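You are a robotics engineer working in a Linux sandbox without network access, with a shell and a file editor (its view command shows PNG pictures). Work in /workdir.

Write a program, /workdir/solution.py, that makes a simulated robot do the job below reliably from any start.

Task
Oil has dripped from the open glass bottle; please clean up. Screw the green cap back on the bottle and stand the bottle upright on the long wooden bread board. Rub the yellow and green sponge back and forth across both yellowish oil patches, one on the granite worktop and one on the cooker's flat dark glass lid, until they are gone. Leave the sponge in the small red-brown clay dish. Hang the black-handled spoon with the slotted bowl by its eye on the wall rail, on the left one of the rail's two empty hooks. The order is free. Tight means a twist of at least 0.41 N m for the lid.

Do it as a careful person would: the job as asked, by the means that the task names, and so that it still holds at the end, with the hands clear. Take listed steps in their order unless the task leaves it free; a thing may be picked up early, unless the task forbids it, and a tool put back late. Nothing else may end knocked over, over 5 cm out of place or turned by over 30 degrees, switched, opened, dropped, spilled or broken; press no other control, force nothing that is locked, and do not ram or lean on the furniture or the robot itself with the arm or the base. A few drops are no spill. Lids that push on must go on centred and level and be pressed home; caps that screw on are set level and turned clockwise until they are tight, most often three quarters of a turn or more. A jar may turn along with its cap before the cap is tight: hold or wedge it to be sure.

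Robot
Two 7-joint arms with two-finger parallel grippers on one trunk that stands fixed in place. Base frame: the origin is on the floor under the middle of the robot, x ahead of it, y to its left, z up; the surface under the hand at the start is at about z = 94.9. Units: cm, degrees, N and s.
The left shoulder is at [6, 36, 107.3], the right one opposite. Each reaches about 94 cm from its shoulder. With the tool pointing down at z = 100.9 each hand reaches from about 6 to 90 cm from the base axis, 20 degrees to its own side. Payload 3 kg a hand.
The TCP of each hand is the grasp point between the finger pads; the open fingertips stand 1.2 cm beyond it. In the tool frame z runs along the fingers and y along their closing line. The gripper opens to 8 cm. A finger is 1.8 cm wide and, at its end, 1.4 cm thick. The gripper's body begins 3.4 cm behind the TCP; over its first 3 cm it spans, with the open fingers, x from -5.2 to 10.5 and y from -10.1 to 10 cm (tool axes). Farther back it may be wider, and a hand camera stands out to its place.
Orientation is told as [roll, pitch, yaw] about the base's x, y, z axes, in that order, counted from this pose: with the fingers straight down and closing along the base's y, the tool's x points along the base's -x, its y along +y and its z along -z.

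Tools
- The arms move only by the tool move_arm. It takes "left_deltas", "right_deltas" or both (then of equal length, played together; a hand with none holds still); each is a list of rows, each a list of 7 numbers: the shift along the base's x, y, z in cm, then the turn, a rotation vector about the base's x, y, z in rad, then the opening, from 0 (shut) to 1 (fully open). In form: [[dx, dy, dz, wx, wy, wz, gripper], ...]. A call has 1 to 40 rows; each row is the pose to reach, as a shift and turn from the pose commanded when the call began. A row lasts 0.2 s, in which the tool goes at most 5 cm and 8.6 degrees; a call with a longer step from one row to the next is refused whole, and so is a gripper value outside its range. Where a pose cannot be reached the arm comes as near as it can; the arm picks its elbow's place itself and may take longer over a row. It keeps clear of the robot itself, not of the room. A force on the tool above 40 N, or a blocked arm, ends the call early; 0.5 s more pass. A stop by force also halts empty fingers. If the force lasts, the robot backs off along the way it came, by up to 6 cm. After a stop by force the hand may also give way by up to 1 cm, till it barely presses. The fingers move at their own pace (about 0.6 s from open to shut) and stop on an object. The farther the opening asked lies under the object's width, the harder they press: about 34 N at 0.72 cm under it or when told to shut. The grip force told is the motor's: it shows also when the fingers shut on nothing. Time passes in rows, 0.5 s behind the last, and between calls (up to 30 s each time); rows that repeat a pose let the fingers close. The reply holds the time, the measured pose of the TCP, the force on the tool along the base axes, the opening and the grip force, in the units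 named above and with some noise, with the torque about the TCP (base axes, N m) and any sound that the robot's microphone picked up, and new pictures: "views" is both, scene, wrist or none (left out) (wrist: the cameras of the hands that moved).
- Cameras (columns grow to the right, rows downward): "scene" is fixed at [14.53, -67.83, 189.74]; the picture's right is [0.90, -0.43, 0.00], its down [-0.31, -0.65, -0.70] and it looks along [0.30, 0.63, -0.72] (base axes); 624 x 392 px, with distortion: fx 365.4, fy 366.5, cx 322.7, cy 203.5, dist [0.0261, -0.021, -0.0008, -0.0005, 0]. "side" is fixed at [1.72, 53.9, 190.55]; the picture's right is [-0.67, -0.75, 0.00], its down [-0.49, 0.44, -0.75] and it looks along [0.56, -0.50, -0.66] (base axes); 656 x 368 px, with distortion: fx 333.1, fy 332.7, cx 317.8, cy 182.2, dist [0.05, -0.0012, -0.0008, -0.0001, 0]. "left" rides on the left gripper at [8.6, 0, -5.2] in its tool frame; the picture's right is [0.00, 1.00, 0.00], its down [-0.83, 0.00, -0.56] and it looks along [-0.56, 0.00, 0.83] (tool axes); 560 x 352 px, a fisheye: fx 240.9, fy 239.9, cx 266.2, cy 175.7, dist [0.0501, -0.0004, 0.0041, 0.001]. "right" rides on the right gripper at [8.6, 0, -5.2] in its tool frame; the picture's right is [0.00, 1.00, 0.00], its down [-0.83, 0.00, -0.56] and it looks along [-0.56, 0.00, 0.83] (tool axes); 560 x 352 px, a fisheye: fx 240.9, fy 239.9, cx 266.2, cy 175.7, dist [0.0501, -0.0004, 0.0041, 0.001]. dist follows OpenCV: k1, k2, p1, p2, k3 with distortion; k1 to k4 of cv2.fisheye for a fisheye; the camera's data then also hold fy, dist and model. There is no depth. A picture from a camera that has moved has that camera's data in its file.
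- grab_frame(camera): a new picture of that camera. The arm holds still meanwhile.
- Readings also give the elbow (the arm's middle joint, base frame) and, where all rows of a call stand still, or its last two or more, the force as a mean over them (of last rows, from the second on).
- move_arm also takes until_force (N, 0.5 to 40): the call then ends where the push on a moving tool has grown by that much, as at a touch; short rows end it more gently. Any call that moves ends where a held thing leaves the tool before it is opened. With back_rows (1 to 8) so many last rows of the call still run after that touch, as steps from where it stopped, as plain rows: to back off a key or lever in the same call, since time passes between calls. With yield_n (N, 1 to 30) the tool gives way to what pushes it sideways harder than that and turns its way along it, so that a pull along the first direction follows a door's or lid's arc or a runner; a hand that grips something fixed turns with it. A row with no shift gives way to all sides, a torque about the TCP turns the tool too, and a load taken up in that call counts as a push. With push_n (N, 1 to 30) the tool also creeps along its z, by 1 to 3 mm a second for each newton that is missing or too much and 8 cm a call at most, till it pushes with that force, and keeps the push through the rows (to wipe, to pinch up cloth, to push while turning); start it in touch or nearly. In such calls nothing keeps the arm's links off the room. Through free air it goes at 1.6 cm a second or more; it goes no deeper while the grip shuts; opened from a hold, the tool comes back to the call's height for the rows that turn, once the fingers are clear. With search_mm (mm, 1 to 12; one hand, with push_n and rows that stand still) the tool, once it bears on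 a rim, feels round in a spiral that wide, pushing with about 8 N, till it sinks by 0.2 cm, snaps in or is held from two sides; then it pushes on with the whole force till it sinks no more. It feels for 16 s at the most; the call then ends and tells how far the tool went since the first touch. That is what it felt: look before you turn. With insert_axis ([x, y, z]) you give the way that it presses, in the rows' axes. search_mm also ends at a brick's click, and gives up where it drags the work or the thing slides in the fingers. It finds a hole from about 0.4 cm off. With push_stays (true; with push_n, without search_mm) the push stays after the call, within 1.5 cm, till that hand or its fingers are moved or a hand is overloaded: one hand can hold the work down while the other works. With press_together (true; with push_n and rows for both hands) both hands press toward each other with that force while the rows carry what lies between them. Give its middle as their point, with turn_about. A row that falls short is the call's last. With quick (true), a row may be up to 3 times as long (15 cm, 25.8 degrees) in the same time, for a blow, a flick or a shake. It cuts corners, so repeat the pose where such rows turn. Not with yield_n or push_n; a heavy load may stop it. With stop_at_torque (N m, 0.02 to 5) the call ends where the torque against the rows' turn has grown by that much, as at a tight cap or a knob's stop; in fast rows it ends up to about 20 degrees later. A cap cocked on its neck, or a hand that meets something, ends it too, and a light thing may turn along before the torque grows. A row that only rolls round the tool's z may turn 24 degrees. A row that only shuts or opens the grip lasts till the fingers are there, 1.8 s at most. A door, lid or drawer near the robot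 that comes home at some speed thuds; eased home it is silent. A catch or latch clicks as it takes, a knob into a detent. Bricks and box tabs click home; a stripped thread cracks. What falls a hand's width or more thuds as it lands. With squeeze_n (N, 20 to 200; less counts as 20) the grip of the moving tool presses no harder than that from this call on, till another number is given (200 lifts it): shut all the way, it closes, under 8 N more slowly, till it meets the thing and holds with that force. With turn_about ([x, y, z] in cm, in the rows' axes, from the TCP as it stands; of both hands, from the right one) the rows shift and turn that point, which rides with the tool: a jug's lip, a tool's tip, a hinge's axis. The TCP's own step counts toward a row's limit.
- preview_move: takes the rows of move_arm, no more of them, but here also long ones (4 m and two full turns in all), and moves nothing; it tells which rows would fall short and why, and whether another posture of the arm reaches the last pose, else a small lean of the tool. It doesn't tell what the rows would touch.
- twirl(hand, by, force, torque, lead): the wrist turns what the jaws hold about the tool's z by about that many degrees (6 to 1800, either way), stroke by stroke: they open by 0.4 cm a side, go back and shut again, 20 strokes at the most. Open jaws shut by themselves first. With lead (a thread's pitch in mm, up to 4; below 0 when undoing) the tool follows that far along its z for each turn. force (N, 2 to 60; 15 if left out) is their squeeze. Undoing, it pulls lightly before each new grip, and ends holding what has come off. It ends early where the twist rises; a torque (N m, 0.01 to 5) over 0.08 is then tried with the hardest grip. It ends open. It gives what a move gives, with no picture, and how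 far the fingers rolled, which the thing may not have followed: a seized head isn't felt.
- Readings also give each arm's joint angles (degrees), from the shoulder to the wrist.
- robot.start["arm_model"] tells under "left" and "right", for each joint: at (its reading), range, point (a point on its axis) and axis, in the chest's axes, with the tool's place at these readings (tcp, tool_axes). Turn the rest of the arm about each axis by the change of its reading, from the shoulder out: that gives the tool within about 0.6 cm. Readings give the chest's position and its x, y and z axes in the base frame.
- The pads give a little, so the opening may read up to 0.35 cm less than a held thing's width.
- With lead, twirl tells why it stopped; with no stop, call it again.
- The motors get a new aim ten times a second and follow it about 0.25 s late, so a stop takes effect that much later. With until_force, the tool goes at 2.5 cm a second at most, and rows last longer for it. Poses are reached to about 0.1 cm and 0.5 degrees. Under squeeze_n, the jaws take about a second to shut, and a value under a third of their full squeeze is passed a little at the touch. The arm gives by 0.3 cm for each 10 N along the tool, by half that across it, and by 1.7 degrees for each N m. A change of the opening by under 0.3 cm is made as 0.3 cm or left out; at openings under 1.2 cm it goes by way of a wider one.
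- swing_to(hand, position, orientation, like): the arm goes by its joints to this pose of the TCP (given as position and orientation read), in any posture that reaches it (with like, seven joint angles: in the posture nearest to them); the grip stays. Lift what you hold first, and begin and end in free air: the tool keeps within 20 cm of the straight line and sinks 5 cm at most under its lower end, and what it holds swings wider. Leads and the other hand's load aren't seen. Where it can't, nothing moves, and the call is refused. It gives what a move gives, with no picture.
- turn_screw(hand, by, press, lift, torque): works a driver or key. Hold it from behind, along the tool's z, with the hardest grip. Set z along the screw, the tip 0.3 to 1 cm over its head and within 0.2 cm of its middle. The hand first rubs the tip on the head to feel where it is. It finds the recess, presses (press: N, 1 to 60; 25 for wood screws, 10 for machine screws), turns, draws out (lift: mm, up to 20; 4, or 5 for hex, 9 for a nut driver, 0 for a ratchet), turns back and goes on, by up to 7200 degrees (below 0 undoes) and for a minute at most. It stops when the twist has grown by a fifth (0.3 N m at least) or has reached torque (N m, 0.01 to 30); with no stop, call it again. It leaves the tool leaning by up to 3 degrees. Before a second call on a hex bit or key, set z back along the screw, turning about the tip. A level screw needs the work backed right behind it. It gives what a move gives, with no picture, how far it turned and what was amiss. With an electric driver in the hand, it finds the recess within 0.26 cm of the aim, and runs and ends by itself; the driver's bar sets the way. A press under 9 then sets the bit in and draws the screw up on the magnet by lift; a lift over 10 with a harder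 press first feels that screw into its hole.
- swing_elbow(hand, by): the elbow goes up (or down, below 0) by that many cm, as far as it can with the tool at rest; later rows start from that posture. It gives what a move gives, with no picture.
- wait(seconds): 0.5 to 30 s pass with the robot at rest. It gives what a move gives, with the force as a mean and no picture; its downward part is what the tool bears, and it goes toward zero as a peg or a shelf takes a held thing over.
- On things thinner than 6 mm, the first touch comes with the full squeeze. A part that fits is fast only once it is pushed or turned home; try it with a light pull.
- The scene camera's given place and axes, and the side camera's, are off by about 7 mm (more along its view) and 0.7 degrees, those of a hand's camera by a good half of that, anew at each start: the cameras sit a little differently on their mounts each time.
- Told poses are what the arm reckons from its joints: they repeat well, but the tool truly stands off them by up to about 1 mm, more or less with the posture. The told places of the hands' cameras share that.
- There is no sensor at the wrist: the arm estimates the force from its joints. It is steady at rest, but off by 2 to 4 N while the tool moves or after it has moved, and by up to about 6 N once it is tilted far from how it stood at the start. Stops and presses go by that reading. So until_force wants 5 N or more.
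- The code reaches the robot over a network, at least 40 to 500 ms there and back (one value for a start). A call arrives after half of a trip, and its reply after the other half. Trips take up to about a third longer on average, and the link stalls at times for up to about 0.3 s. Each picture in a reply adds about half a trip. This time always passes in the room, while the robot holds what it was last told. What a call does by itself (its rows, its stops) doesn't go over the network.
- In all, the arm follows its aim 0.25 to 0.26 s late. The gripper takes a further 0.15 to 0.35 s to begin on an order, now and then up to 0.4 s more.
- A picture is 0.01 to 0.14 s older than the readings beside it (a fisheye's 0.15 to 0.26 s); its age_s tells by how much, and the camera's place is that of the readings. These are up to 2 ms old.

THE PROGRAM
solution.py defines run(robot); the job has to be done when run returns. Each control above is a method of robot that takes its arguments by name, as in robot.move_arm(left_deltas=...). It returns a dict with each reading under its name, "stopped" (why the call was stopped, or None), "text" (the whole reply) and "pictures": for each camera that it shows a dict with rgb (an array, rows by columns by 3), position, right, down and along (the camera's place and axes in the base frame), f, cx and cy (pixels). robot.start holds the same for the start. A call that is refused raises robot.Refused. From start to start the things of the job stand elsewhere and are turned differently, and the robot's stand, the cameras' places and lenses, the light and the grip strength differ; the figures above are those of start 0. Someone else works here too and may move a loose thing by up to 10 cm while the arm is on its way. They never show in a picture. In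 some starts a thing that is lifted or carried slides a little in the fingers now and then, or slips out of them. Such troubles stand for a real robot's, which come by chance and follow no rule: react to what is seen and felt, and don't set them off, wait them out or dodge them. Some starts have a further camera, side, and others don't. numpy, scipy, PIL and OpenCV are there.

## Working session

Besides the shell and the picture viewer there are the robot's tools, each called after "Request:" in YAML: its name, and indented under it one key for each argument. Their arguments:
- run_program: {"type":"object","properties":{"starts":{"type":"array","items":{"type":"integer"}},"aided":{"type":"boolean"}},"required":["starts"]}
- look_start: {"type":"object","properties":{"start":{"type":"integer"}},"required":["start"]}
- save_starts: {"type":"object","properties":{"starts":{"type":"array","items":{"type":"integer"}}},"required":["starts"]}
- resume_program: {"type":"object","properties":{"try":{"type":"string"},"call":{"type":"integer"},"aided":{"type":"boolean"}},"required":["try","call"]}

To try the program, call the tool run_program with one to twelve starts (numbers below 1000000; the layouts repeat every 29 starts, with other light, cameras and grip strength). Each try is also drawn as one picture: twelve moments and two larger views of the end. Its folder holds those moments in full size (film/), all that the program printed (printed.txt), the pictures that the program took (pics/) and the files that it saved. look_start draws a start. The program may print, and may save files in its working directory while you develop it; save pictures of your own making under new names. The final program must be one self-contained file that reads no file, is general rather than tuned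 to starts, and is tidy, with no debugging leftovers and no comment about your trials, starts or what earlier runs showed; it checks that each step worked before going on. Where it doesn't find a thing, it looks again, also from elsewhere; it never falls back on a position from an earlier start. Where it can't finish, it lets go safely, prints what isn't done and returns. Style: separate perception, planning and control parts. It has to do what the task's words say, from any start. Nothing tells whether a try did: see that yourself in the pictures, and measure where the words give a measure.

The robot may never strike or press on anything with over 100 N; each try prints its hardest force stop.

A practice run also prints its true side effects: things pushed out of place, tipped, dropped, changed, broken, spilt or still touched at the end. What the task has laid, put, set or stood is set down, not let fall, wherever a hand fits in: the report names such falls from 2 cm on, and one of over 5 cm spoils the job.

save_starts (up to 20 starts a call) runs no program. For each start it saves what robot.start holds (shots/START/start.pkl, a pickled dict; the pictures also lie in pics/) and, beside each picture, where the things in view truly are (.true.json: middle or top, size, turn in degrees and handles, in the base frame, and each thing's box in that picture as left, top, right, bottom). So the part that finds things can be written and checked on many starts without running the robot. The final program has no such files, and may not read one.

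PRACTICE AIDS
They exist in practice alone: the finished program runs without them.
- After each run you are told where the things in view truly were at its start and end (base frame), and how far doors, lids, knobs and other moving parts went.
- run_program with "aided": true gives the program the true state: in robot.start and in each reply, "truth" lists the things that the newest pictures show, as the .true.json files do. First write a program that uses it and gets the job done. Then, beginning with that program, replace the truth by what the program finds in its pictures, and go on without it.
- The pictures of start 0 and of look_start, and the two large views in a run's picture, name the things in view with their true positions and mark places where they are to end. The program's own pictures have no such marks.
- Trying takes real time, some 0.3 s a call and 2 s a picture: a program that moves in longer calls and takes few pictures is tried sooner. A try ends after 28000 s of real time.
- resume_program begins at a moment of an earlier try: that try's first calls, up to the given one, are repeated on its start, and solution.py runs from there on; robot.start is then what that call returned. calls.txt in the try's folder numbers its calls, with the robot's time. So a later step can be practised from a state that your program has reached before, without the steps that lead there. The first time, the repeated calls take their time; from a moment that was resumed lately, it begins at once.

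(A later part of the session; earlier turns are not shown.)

```bash
cd /workdir && ls && wc -l src/*.py && cat build.sh && cat src/a_head.py src/b_view.py src/c_find.py
```

```text
__pycache__
build.sh
dev
dv.py
ed.py
fake.py
fuzz.py
lg.sh
mont.py
mounts.pkl
pics
qd.py
runs
shots
solution.py
src
start0
summ.py
t1.py
t10.py
t11.py
t12.py
t13.py
t14.py
t15.py
t16.py
t17.py
t18.py
t19.py
t2.py
t20.py
t21.py
t22.py
t23.py
t24.py
t25.py
t26.py
t27.py
t28.py
t29.py
t3.py
t30.py
t31.py
t32.py
t33.py
t34.py
t35.py
t36.py
t4.py
t5.py
t6.py
t7.py
t8.py
t9.py
v
  185 src/a_head.py
  119 src/b_view.py
  366 src/c_find.py
   56 src/d_rail.py
   43 src/e_held.py
  313 src/f_plan.py
  118 src/g_rig.py
  436 src/h_job.py
 1636 total
#!/bin/bash
cd /workdir; cat src/*.py > solution.py; [ "$1" = final ] || cat dev/wrap.py >> solution.py; python3 -m py_compile solution.py && wc -l solution.py
"""Clean up the oil: cap the bottle on the board, wipe both patches, stow the sponge, hang the spoon.

Lengths are in cm, angles in degrees, forces in N; places are in the robot's base frame.
"""
import itertools
from contextlib import contextmanager, suppress
from dataclasses import dataclass

import cv2
import numpy as np
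from scipy import ndimage, optimize, signal
from scipy.spatial.transform import Rotation

HANDS = ("left", "right")
SIDE = {"left": 1, "right": -1}
OTHER = {"left": "right", "right": "left"}
EX, EY, EZ = np.eye(3)
DOWN = np.diag([-1.0, 1.0, -1.0])
FULL_OPENING = 8.0
FINGERTIP = 1.2
DECK_FRONT = 29.0  # nearer than this, the cameras see the robot's own deck

# The sizes of the things of the job.
WORKTOP = 94.9
BOTTLE_HEIGHT, BOTTLE_RADIUS, COLLAR_HEIGHT = 24.8, 3.3, 23.0
CAP_HEIGHT, CAP_RADIUS = 1.6, 1.65
BOARD_SIZE = (46.0, 20.0, 1.6)
SPONGE_SIZE, SCOURER = (9.0, 6.0, 3.2), 0.7
DISH_RADIUS, DISH_HEIGHT = 6.2, 3.9
HANDLE_SIZE = (12.0, 1.6, 0.5)
HANDLE_LEVEL = WORKTOP + 0.8
EYE_RADIUS, EYE_WIRE, BOWL_RADIUS = 1.01, 0.46, 3.5
HANDLE_TO_EYE, HANDLE_TO_BOWL = 7.55, 21.0  # from the handle's middle
RAIL_RADIUS, WALL_DISTANCE = 0.6, 85.0
HOOK_TIP, HOOK_CROOK = np.array([-1.95, 0.0, -4.45]), np.array([-0.15, 0.0, -5.45])  # from the front of the rail
BOARD_TOP, DISH_FLOOR = WORKTOP + BOARD_SIZE[2], WORKTOP + 0.7


class Trouble(Exception):
    """A step did not go as planned."""


# ======================================================================================
# Geometry
# ======================================================================================

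def unit(v):
    v = np.asarray(v, float)
    return v / np.linalg.norm(v, axis=-1, keepdims=True)


def distance(a, b):
    return np.linalg.norm(np.asarray(a, float) - b, axis=-1)


def at_height(xy, z):
    xy = np.asarray(xy, float)[..., :2]
    return np.concatenate([xy, np.full(xy.shape[:-1] + (1,), z)], axis=-1)


def heading(degrees):
    return np.array([np.cos(np.radians(degrees)), np.sin(np.radians(degrees)), 0.0])


def bearing(v):
    return np.degrees(np.arctan2(v[1], v[0]))


def wrap(degrees, period=360.0):
    return (degrees + period / 2) % period - period / 2


def turn(axis, degrees):
    return cv2.Rodrigues(np.asarray(axis, float) * np.radians(degrees))[0]


def rotation_between(start, end):
    return Rotation.from_matrix(end @ start.T).as_rotvec()


def pointing_down(yaw=0.0, pitch=0.0):
    """Tool axes with the fingers down; a positive pitch tips them towards the camera's side."""
    return turn(EZ, yaw) @ turn(EY, pitch) @ DOWN


def pointing_level(yaw):
    """Tool axes with the fingers level and the camera on top."""
    ahead = heading(yaw)
    return np.column_stack([EZ, np.cross(ahead, EZ), ahead])


def circle(radius, count=48):
    angles = np.arange(count) * 2 * np.pi / count
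    return radius * np.column_stack([np.cos(angles), np.sin(angles), np.zeros(count)])


def cylinder(foot, radius, height, axes=np.eye(3)):
    rim = circle(radius, 32)
    return np.vstack([rim, rim + height * EZ]) @ axes.T + foot


def box(centre, size, axes):
    return np.array(list(itertools.product((-0.5, 0.5), repeat=3))) * size @ axes.T + centre


@dataclass
class Thing:
    """Where something lies: its middle and the direction of its length."""
    centre: np.ndarray
    yaw: float = 0.0


@dataclass
class Pose:
    """Where a tool is: its TCP, and its x, y and z axes as columns."""
    position: np.ndarray
    axes: np.ndarray

    def shifted(self, by):
        return Pose(self.position + by, self.axes)

    def raised(self, by):
        return self.shifted(by * EZ)

    def at_height(self, z):
        return Pose(at_height(self.position, z), self.axes)

    def drawn_back(self, by):
        return self.shifted(-by * self.axes[:, 2])

    def place(self, local):
        return self.position + np.asarray(local, float) @ self.axes.T

    def towards(self, other, share):
        rotation = Rotation.from_rotvec(share * rotation_between(self.axes, other.axes)).as_matrix()
        return Pose(self.position + share * (other.position - self.position), rotation @ self.axes)


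class Sheet:
    """A raster of points on a plane: rows run along `first`, columns along `second`."""

    def __init__(self, origin, first, second, first_span, second_span, step):
        self.origin, self.first, self.second = (np.asarray(v, float) for v in (origin, first, second))
        self.low = np.array([first_span[0], second_span[0]], float)
        self.step = step
        self.shape = tuple(int(round((b - a) / step)) + 1 for a, b in (first_span, second_span))
        self.points = self.place(np.moveaxis(np.indices(self.shape), 0, -1))

    @classmethod
    def level(cls, z, x_span, y_span, step):
        return cls([0, 0, z], EX, EY, x_span, y_span, step)

    @classmethod
    def around(cls, xy, z, reach, step):
        return cls(at_height(xy, z), EX, EY, (-reach, reach), (-reach, reach), step)

    def place(self, index):
        along = self.low + np.asarray(index, float) * self.step
        return self.origin + along[..., :1] * self.first + along[..., 1:] * self.second

    def blur(self, image, width):
        return cv2.GaussianBlur(np.asarray(image, np.float32), (0, 0), width / self.step)

    def annulus(self, inner, outer):
        span = np.arange(-int(outer / self.step) - 1, int(outer / self.step) + 2)
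        radius = np.hypot(*np.meshgrid(span, span))
        cover = np.minimum(outer / self.step - radius, radius - inner / self.step if inner else 1.0)
        return np.clip(cover + 0.5, 0, 1).astype(np.float32)

    def ring_mean(self, image, inner, outer):
        kernel = self.annulus(inner, outer)
        return cv2.filter2D(np.asarray(image, np.float32), -1, kernel / kernel.sum(), borderType=cv2.BORDER_CONSTANT)

    def bridge(self, image, radius):
        """The image with dark gaps filled that are too narrow for a disc of this radius."""
        kernel = (self.annulus(0, radius) > 0.5).astype(np.uint8)
        return cv2.morphologyEx(np.asarray(image, np.float32), cv2.MORPH_CLOSE, kernel)

    def blobs(self, mask, thinnest):
        """The points of each connected part of a mask, without slivers, the largest part first."""
        kernel = (self.annulus(0, thinnest / 2) > 0.5).astype(np.uint8)
        labels, count = ndimage.label(cv2.morphologyEx(mask.astype(np.uint8), cv2.MORPH_OPEN, kernel))
        return sorted((self.points[labels == n + 1] for n in range(count)), key=len, reverse=True)


# ======================================================================================
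# Perception: the hand cameras
# ======================================================================================

GRANITE_GREY = 120.0


class View:
    """One fisheye picture of a hand camera."""

    def __init__(self, hand, picture, mount=np.zeros(6), balance=np.ones(3)):
        self.hand = hand
        self.rgb = np.asarray(picture["rgb"] * balance, np.float32)
        self.focal = np.array([picture["f"], picture.get("fy", picture["f"])])
        self.middle = np.array([picture["cx"], picture["cy"]])
        self.distortion = np.append(np.asarray(picture["dist"], float)[3::-1], 1.0)
        self.told_position = np.asarray(picture["position"], float)
        axes = np.column_stack([picture["right"], picture["down"], picture["along"]])
        self.told_axes = Rotation.from_matrix(axes).as_matrix()
        self.set_mount(mount)

    def set_mount(self, mount):
        """Correct the told pose by a shift and a turn (degrees) in the camera's own axes."""
        self.position = self.told_position + self.told_axes @ mount[:3]
        self.axes = self.told_axes @ turn(mount[3:], 1.0)

    def pixel(self, points):
        local = (np.asarray(points, float) - self.position) @ self.axes
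        off_axis = np.hypot(local[..., 0], local[..., 1]) + 1e-9
        angle = np.arctan2(off_axis, local[..., 2])
        bent = angle * np.polyval(self.distortion, angle ** 2)
        return local[..., :2] * (bent / off_axis)[..., None] * self.focal + self.middle

    def on_level(self, rays, z):
        return self.position + rays * ((z - self.position[2]) / rays[..., 2:])

    def sample(self, points, image=None):
        """The picture's values where a two-dimensional array of points shows in it."""
        where = self.pixel(points).astype(np.float32)
        image = self.rgb if image is None else np.asarray(image, np.float32)
        return cv2.remap(image, where[..., 0], where[..., 1], cv2.INTER_LINEAR)

    def frames(self, points):
        """Whether points fall inside the picture."""
        where = self.pixel(points)
        inside = ((where > 1) & (where < np.array(self.rgb.shape[1::-1]) - 2)).all(axis=-1)
        return inside & (np.linalg.norm((where - self.middle) / self.focal, axis=-1) < 1.13)

    def sees(self, points):
        """Whether points fall in the part of the picture that open fingers leave free."""
        across, down = np.moveaxis((self.pixel(points) - self.middle) / self.focal, -1, 0)
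        return self.frames(points) & ((down < 0.22) | ((np.abs(across) < 0.3) & (down < 0.55)))


def peak(score):
    """The highest point of a score map, to a fraction of a cell, and its height."""
    top = np.unravel_index(np.argmax(score), score.shape)
    place = np.array(top, float)
    for axis, index in enumerate(top):
        line = score[top[:axis] + (slice(None),) + top[axis + 1:]]
        if 0 < index < len(line) - 1:
            before, here, after = line[index - 1:index + 2]
            place[axis] += 0.5 * (after - before) / max(2 * here - before - after, 1e-9)
    return place, float(score[top])


def match_speckles(views, search):
    """For each pair of views, the camera rays under which both see the same bits of granite."""
    sheet = Sheet.level(WORKTOP, (20, 84), (-36, 52), 0.125)
    half, reach = 16, int(search / sheet.step)
    grain, usable = [], []
    for view in views:
        grey = np.log(view.sample(sheet.points).mean(axis=-1) + 20)
        grain.append(sheet.blur(grey, 0.12) - sheet.blur(grey, 0.6))
        steep = unit(view.position - sheet.points)[..., 2] > 0.6
        usable.append(ndimage.minimum_filter(view.sees(sheet.points) & steep, 2 * half))
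    edge = half + reach
    cells = list(itertools.product(*(range(edge, size - edge, 2 * half) for size in sheet.shape)))
    matches = []
    for a, b in itertools.combinations(range(len(views)), 2):
        found = []
        for i, j in cells:
            if usable[a][i, j] and usable[b][i, j]:
                score = cv2.matchTemplate(grain[b][i - edge:i + edge, j - edge:j + edge],
                                          grain[a][i - half:i + half, j - half:j + half], cv2.TM_CCOEFF_NORMED)
                place, height = peak(score)
                if height > 0.7 and (score > 0.7 * height).sum() < 25 and np.abs(place - reach).max() < reach - 1:
                    found.append([(i, j), place - reach + (i, j)])
        if len(found) >= 5:
            points = sheet.place(found)
            matches.append([(views[k], unit(points[:, n] - views[k].position) @ views[k].axes)
                            for n, k in enumerate((a, b))])
    return matches


def calibrate_mounts(views):
    """How each hand's camera truly sits: the mounts with which all views agree on the granite."""
    def misfit(values):
        for view in views:
            view.set_mount(values.reshape(2, 6)[HANDS.index(view.hand)])
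        gaps = [(a.on_level(rays_a @ a.axes.T, WORKTOP) - b.on_level(rays_b @ b.axes.T, WORKTOP))[:, :2].ravel()
                for (a, rays_a), (b, rays_b) in matches]
        return np.concatenate(gaps + [0.1 * values])

    values = np.zeros(12)
    for search in (3.0, 1.0):
        matches = match_speckles(views, search)
        values = optimize.least_squares(misfit, values, loss="soft_l1", f_scale=0.05).x
        misfit(values)
    return dict(zip(HANDS, values.reshape(2, 6)))


def calibrate_balance(views):
    """The gains of red, green and blue with which the granite looks a middling grey in these views."""
    points = Sheet.level(WORKTOP, (32, 58), (-20, 30), 0.5).points
    colours = np.vstack([view.sample(points)[view.sees(points)] for view in views]) + 1
    return np.median(colours[:, 1:2] / colours, axis=0) * GRANITE_GREY / np.median(colours[:, 1])


# ======================================================================================
# Perception: colours and outlines
# ======================================================================================

def greenness(rgb):
    return np.log((rgb[..., 1] + 8) / (rgb[..., 0] + 8))


def yellowness(rgb):
    return np.log((rgb[..., 1] + 8) / (rgb[..., 2] + 8))


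def above(values, threshold, softness):
    return np.clip((values - threshold) / softness, -1, 1)


def cap_colour(rgb, least_green=0.13):
    """Like the other colour tests: 1 where the colour is the thing's, -1 where it is not."""
    green = greenness(rgb)
    return np.minimum.reduce([above(green, least_green, 0.06), -above(green, 0.58, 0.06),
                              above(yellowness(rgb), 0.45, 0.15)])


def scourer_colour(rgb):
    return above(greenness(rgb), 0.45, 0.1)


def clay_colour(rgb):
    return -above(greenness(rgb), -0.45, 0.1)


def dish_colour(rgb):
    """The sponge may lie in the dish, so its green and its yellow count neither for nor against."""
    sponge = np.maximum(scourer_colour(rgb), above(yellowness(rgb), 0.95, 0.1))
    return np.maximum(clay_colour(rgb), np.minimum(sponge, 0))


def board_colour(rgb):
    green = greenness(rgb)
    return np.minimum.reduce([above(green, -0.48, 0.05), -above(green, -0.11, 0.05),
                              above(yellowness(rgb), 0.4, 0.1), above(rgb[..., 1], 45, 8)])


def darkness(image, inside, beside):
    """Like a colour test, for a dark thing whose level and whose surroundings' level are known."""
    contrast = max(beside - inside, 10.0)
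    return -above(image, inside + 0.4 * contrast, 0.2 * contrast)


def mosaic(views, sheet):
    """What a plane looks like, by the median of the views, and where any of them sees it."""
    colours = np.array([view.sample(sheet.points) for view in views])
    seen = np.array([view.sees(sheet.points) for view in views])
    colours[~seen] = np.inf
    colours.sort(axis=0)
    count = seen.sum(axis=0)[None, ..., None]
    middle = sum(np.take_along_axis(colours, index, 0)[0] for index in (np.maximum(count - 1, 0) // 2, count // 2)) / 2
    return np.where(count[0] > 0, middle, 110).astype(np.float32), seen.any(axis=0)


def work_area(z, step=0.25):
    return Sheet.level(z, (18, 92), (-75, 68), step)


def rectangle(points):
    """The smallest rectangle round level points: the thing, its length and its width."""
    centre, (a, b), angle = cv2.minAreaRect(np.ascontiguousarray(points[:, :2], np.float32))
    return Thing(at_height(centre, points[0, 2]), wrap(angle if a >= b else angle + 90, 180)), max(a, b), min(a, b)


def outline(view, corners):
    """The outline in a view, in pixels, of the convex body that has these corners."""
    rays = unit(corners - view.position)
    axis = unit(rays.mean(axis=0))
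    across = unit(np.cross(axis, view.axes[:, 1]))
    flat = rays @ np.column_stack([across, np.cross(axis, across)]) / (rays @ axis)[:, None]
    hull = rays[cv2.convexHull(flat.astype(np.float32), returnPoints=False).ravel()]
    shares = np.linspace(0, 1, 320 // len(corners), endpoint=False)[:, None]
    between = hull[:, None] * (1 - shares) + np.roll(hull, -1, axis=0)[:, None] * shares
    return view.pixel(view.position + between.reshape(-1, 3))


def fit_outline(view, evidence, body, guess, steps):
    """The values for which body(values) covers the most evidence, and the mean evidence that it covers."""
    row_sums = np.cumsum(np.pad(evidence.astype(float), 1), axis=1)

    def cover(values):
        edge = outline(view, body(values))
        following = np.roll(edge, -1, axis=0)
        column, row = ((edge + following) / 2).T
        rise = following[:, 1] - edge[:, 1]
        area = column @ rise
        total = ndimage.map_coordinates(row_sums, [row + 1, column + 0.5], order=1, mode="nearest") @ rise
        return total * np.sign(area), abs(area)

    values = np.asarray(guess, float)
    for scale in (1.0, -0.3):
        simplex = np.vstack([values, values + scale * np.diag(steps)])
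        options = {"initial_simplex": simplex, "xatol": 0.01, "fatol": 0.5, "maxfev": 250}
        values = optimize.minimize(lambda v: -cover(v)[0], values, method="Nelder-Mead", options=options).x
    total, area = cover(values)
    return values, total / max(area, 1.0)


def nearest_view(views, corners):
    """The closest view that shows all these points."""
    showing = [view for view in views if view.sees(corners).all()]
    return min(showing, key=lambda view: distance(view.position, corners.mean(axis=0)), default=None)


def fit_thing(view, thing, body, evidence, step=0.4):
    """The thing, shifted and turned to where its body covers the evidence, and the mean evidence there."""
    def moved(values):
        return Thing(thing.centre + at_height(values, 0), thing.yaw + values[2])

    values, quality = fit_outline(view, evidence, lambda v: body(moved(v)), np.zeros(3), (step, step, 3.0))
    return moved(values), quality


def settle(views, rough, body, colour, least=0.4):
    """Make a rough find exact in the closest view; None if its outline isn't there."""
    view = nearest_view(views, body(rough))
    if view is None:
        return None
    thing, quality = fit_thing(view, rough, body, colour(view))
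    return thing if quality > least and distance(thing.centre, rough.centre) < 2.5 else None


# ======================================================================================
# Perception: the things of the job
# ======================================================================================

def collar_score(view, sheet):
    """By how much a ring round each point is more olive green than what lies inside and outside it."""
    olive = np.clip(greenness(view.rgb), 0, 0.2) * np.clip(2 * yellowness(view.rgb), 0, 1)
    olive = view.sample(sheet.points, olive) * view.frames(sheet.points)
    beside = np.maximum(sheet.ring_mean(olive, 0.4, 1.05), sheet.ring_mean(olive, 1.95, 2.5))
    return sheet.ring_mean(olive, 1.3, 1.7) - beside


def find_bottle(views, foot_level):
    """The foot of the open bottle, by the green collar under its mouth."""
    z = foot_level + COLLAR_HEIGHT
    sheet = work_area(z, 0.2)
    seen = np.array([view.sees(sheet.points) for view in views])
    scores = np.array([collar_score(view, sheet) for view in views]) * seen
    place, score = peak(scores.sum(axis=0) / np.sqrt(np.maximum(seen.sum(axis=0), 1)))
    showing = [view for view in views if view.sees(sheet.place(place))]
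    if score < 0.06 or not showing:
        return None
    sheet = Sheet.around(sheet.place(place), z, 3.2, 0.05)
    place, _ = peak(sum(collar_score(view, sheet) for view in showing))
    return Thing(at_height(sheet.place(place), foot_level))


def top_corners(bottle):
    return cylinder(bottle.centre + (COLLAR_HEIGHT - 0.2) * EZ, CAP_RADIUS, CAP_HEIGHT + 0.8)


def find_capped_bottle(views, foot_level):
    """The foot of the bottle, by the cap on top of it."""
    sheet = work_area(foot_level + COLLAR_HEIGHT + 1.0)
    for points in sheet.blobs(cap_colour(mosaic(views, sheet)[0]) > 0, 2.2):
        bottle, _, width = rectangle(at_height(points, foot_level))
        bottle = settle(views, bottle, top_corners, lambda view: cap_colour(view.rgb)) if width < 5.0 else None
        if bottle:
            return bottle
    return None


def find_cap(views):
    for level in (WORKTOP, BOARD_TOP):
        sheet = work_area(level + CAP_HEIGHT / 2)
        colours, _ = mosaic(views, sheet)
        for points in sheet.blobs(cap_colour(colours) > 0, 1.5):
            cap, length, _ = rectangle(points)
            around = np.abs(distance(sheet.points, cap.centre) - 2.8) < 0.4
            on_board = (board_colour(colours[around]) > 0).mean() > 0.55
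            if 2.3 < length < 5.5 and on_board == (level == BOARD_TOP):
                cap = settle(views, cap, lambda c: cylinder(at_height(c.centre, level), CAP_RADIUS, CAP_HEIGHT),
                             lambda view: cap_colour(view.rgb))
                if cap:
                    return cap
    return None


def scourer_corners(sponge):
    return box(sponge.centre + (SPONGE_SIZE[2] - SCOURER) / 2 * EZ, (*SPONGE_SIZE[:2], SCOURER), turn(EZ, sponge.yaw))


def perched_sponge(view, sponge):
    """The sponge at its true height, if from nearby it looks too large to be lying on its support."""
    sight = view.position - sponge.centre

    def moved(values):
        return Thing(sponge.centre + at_height(values, 0) + values[2] * sight / sight[2], sponge.yaw + values[3])

    values, _ = fit_outline(view, scourer_colour(view.rgb), lambda v: scourer_corners(moved(v)),
                            np.zeros(4), (0.3, 0.3, 1.0, 2.0))
    return moved(values) if values[2] > 1.5 and np.linalg.norm(sight) < 22 else None


def find_sponge(views, level):
    """The sponge, by the green scourer on top of it."""
    sheet = work_area(level + SPONGE_SIZE[2] - SCOURER / 2)
    for points in sheet.blobs(scourer_colour(mosaic(views, sheet)[0]) > 0, 2.0):
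        sponge, length, width = rectangle(at_height(points, level + SPONGE_SIZE[2] / 2))
        if 7 < length < 14 and 4.5 < width < 9:
            sponge = settle(views, sponge, scourer_corners, lambda view: scourer_colour(view.rgb))
            if sponge:
                closest = min(views, key=lambda view: distance(view.position, sponge.centre))
                return perched_sponge(closest, sponge) or sponge
    return None


def dish_corners(dish):
    foot = circle(DISH_RADIUS - 0.9, 32) - (DISH_HEIGHT - 0.3) * EZ
    return dish.centre + np.vstack([circle(DISH_RADIUS, 32) + 0.3 * EZ, foot])


def find_dish(views):
    sheet = work_area(WORKTOP + DISH_HEIGHT - 0.3)
    colours, _ = mosaic(views, sheet)
    clay = (clay_colour(colours) > -0.5) & (colours.max(axis=-1) > 30)
    for points in sheet.blobs(ndimage.binary_fill_holes(sheet.bridge(clay, 3.8)), 7.0):
        dish, length, width = rectangle(points)
        if width > 8 and length < 18:
            dish = settle(views, dish, dish_corners, lambda view: dish_colour(view.rgb), least=0.15)
            if dish:
                return dish
    return None


def board_corners(board):
    return box(at_height(board.centre, BOARD_TOP - BOARD_SIZE[2] / 2), BOARD_SIZE, turn(EZ, board.yaw))


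def find_board(views):
    sheet = work_area(BOARD_TOP - 0.3)
    wood = ndimage.binary_fill_holes(sheet.blur(board_colour(mosaic(views, sheet)[0]), 0.4) > 0)
    for points in sheet.blobs(wood, 8.0):
        board, length, width = rectangle(points)
        if abs(length - BOARD_SIZE[0]) < 4 and abs(width - BOARD_SIZE[1]) < 3:
            return board
    return None


def find_past_load(view, name, known):
    """The dish or the board, near where it was, in a view that the hand's load partly covers."""
    body, colour = {"dish": (dish_corners, clay_colour), "board": (board_corners, board_colour)}[name]
    evidence = colour(view.rgb)
    covered = slice(int(view.middle[1] + view.focal[1] * (-0.2 if name == "dish" else 0.22)), None)
    evidence[covered] = np.maximum(evidence[covered], 0)
    thing, quality = fit_thing(view, known, body, evidence, step=2.0)
    return thing if quality > 0.15 else None


def handle_corners(spoon):
    return box(spoon.centre, HANDLE_SIZE, turn(EZ, spoon.yaw))


def handle_darkness(view, middle_line, across):
    """Evidence for the black handle, scaled by its own level and the level beside it."""
    image = view.rgb.max(axis=-1)
    inside = np.median(view.sample(middle_line[None], image))
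    side_lines = np.array([middle_line + apart * across for apart in (-2.2, -1.6, 1.6, 2.2)])
    beside = np.percentile(view.sample(side_lines, image), 60)
    return darkness(image, inside, beside) if inside < 0.6 * beside else -np.ones_like(image)


def speckle_along(view, start, direction):
    """How much the brightness changes along the strip where the spoon's smooth steel shaft would lie."""
    strip = Sheet(start, direction, np.cross(EZ, direction), (7.0, 15.0), (-0.2, 0.2), 0.1)
    if not view.frames(strip.points).all():
        return None
    level = np.log(view.sample(strip.points).mean(axis=(1, 2)) + 8)
    return np.median(np.abs(level[4:] - level[:-4]))


def find_spoon(views, known=None):
    """The middle of the spoon's handle, and the direction from there to its bowl."""
    sheet = work_area(HANDLE_LEVEL, 0.2)
    colours, _ = mosaic(views, sheet)
    level = sheet.blur(colours.max(axis=-1), 0.15)
    bridged = sheet.bridge(sheet.blur(level, 0.3), 2.0)
    for points in sheet.blobs((level < 0.47 * bridged) & (bridged > 35), 0.8):
        spoon, length, width = rectangle(points)
        if not (10 < length < 15.5 and width < 3.0 and spoon.centre[0] > DECK_FRONT):
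            continue
        along, across = heading(spoon.yaw), heading(spoon.yaw + 90)
        line = spoon.centre + np.linspace(-4, 4, 40)[:, None] * along
        spoon = settle(views, spoon, handle_corners, lambda view: handle_darkness(view, line, across))
        if spoon is None:
            continue
        if known and abs(wrap(spoon.yaw - known.yaw, 180)) < 45:
            return Thing(spoon.centre, known.yaw + wrap(spoon.yaw - known.yaw, 180))
        ends = [[speckle_along(view, spoon.centre, way * along) for way in (1, -1)] for view in views]
        ends = [pair for pair in ends if None not in pair]
        if ends:
            ahead, behind = np.median(ends, axis=0)
            return Thing(spoon.centre, wrap(spoon.yaw + (0 if ahead < behind else 180)))
    return None


def largest_part(mask):
    labels, _ = ndimage.label(mask)
    return labels == 1 + np.argmax(np.bincount(labels.ravel(), minlength=2)[1:])


def surface_area(sheet, colours, seen, on_lid):
    """Where the cooker's lid is, a rectangle of mostly dark rows and columns, or else the worktop beside it."""
    ahead = seen & (sheet.points[..., 0] > DECK_FRONT)
    dark = ahead & (colours[..., 1] < 0.45 * GRANITE_GREY)
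    columns = largest_part(2 * dark.sum(axis=0) > ahead.sum(axis=0))
    rows = largest_part(2 * dark[:, columns].sum(axis=1) > ahead[:, columns].sum(axis=1))
    return rows[:, None] & columns if on_lid else seen & ~columns


def oil_contrast(sheet, colours, area, on_lid):
    """How much like oil an area looks, where a patch stands out by about 1, and where its surface is bare."""
    colours = sheet.blur(colours, 0.2 if on_lid else 0.45)
    red, green, blue = np.moveaxis(colours, -1, 0)
    if on_lid:
        oily = (green - 0.3 * red - 0.45 * blue) / 8
        surface = (green < 80) & (greenness(colours) < 0.05)
    else:
        yellow, orange = np.minimum(red, green) - blue, np.maximum(red - green, 0)
        oily = (yellow - 1.5 * orange + 0.2 * (green - GRANITE_GREY)) / 24  # shadows are yellowish too, but darker
        surface = (np.abs(greenness(colours)) < 0.1) & (np.abs(oily - 0.75) < 1.75) & (green > 45)
    return oily, ndimage.minimum_filter(surface & area, int(1.6 / sheet.step))


def patch_score(sheet, oily, surface):
    """By how much a small disc at each place is oilier all over than the surface round it, and that level."""
    wide = largest_part(ndimage.minimum_filter(surface, int(4.0 / sheet.step)))
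    share = sheet.ring_mean(surface, 6.0, 9.0)
    background = sheet.ring_mean(oily * surface, 6.0, 9.0) / np.maximum(share, 0.01)
    core = cv2.erode(sheet.blur(oily, 0.4), (sheet.annulus(0, 2.0) > 0.5).astype(np.uint8))
    return (core - background) * wide * np.clip(2.5 * share - 0.75, 0, 1), background


def find_patch(views, on_lid):
    """The points of the oil patch on the granite or on the cooker's lid."""
    sheet = work_area(WORKTOP)
    colours, seen = mosaic(views, sheet)
    oily, surface = oil_contrast(sheet, colours, surface_area(sheet, colours, seen, on_lid), on_lid)
    score, background = patch_score(sheet, oily, surface)
    place, strength = peak(score)
    if strength < 0.45:
        return None
    cell, middle = tuple(np.round(place).astype(int)), sheet.place(place)
    threshold = (sheet.ring_mean(oily, 0, 2.0)[cell] + background[cell]) / 2
    parts = sheet.blobs((oily > threshold) & surface & (distance(sheet.points, middle) < 8), 1.2)
    return min(parts, key=lambda points: distance(points, middle).min(), default=None)


def oil_left(views, patch, on_lid):
    """How strongly the oiliest spot of a patch stands out from the surface beside it."""
    sheet = Sheet.around(patch.mean(axis=0), WORKTOP, 11, 0.25)
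    apart = distance(sheet.points[..., None, :], patch[::3]).min(axis=-1)
    oily, surface = oil_contrast(sheet, *mosaic(views, sheet), on_lid)
    beside = surface & (apart > 1.0) & (apart < 4.0)
    background = sheet.blur(oily * beside, 2.0) / np.maximum(sheet.blur(beside, 2.0), 0.001)
    return sheet.blur((oily - background) * surface, 0.4)[apart < 0.5].max()
```

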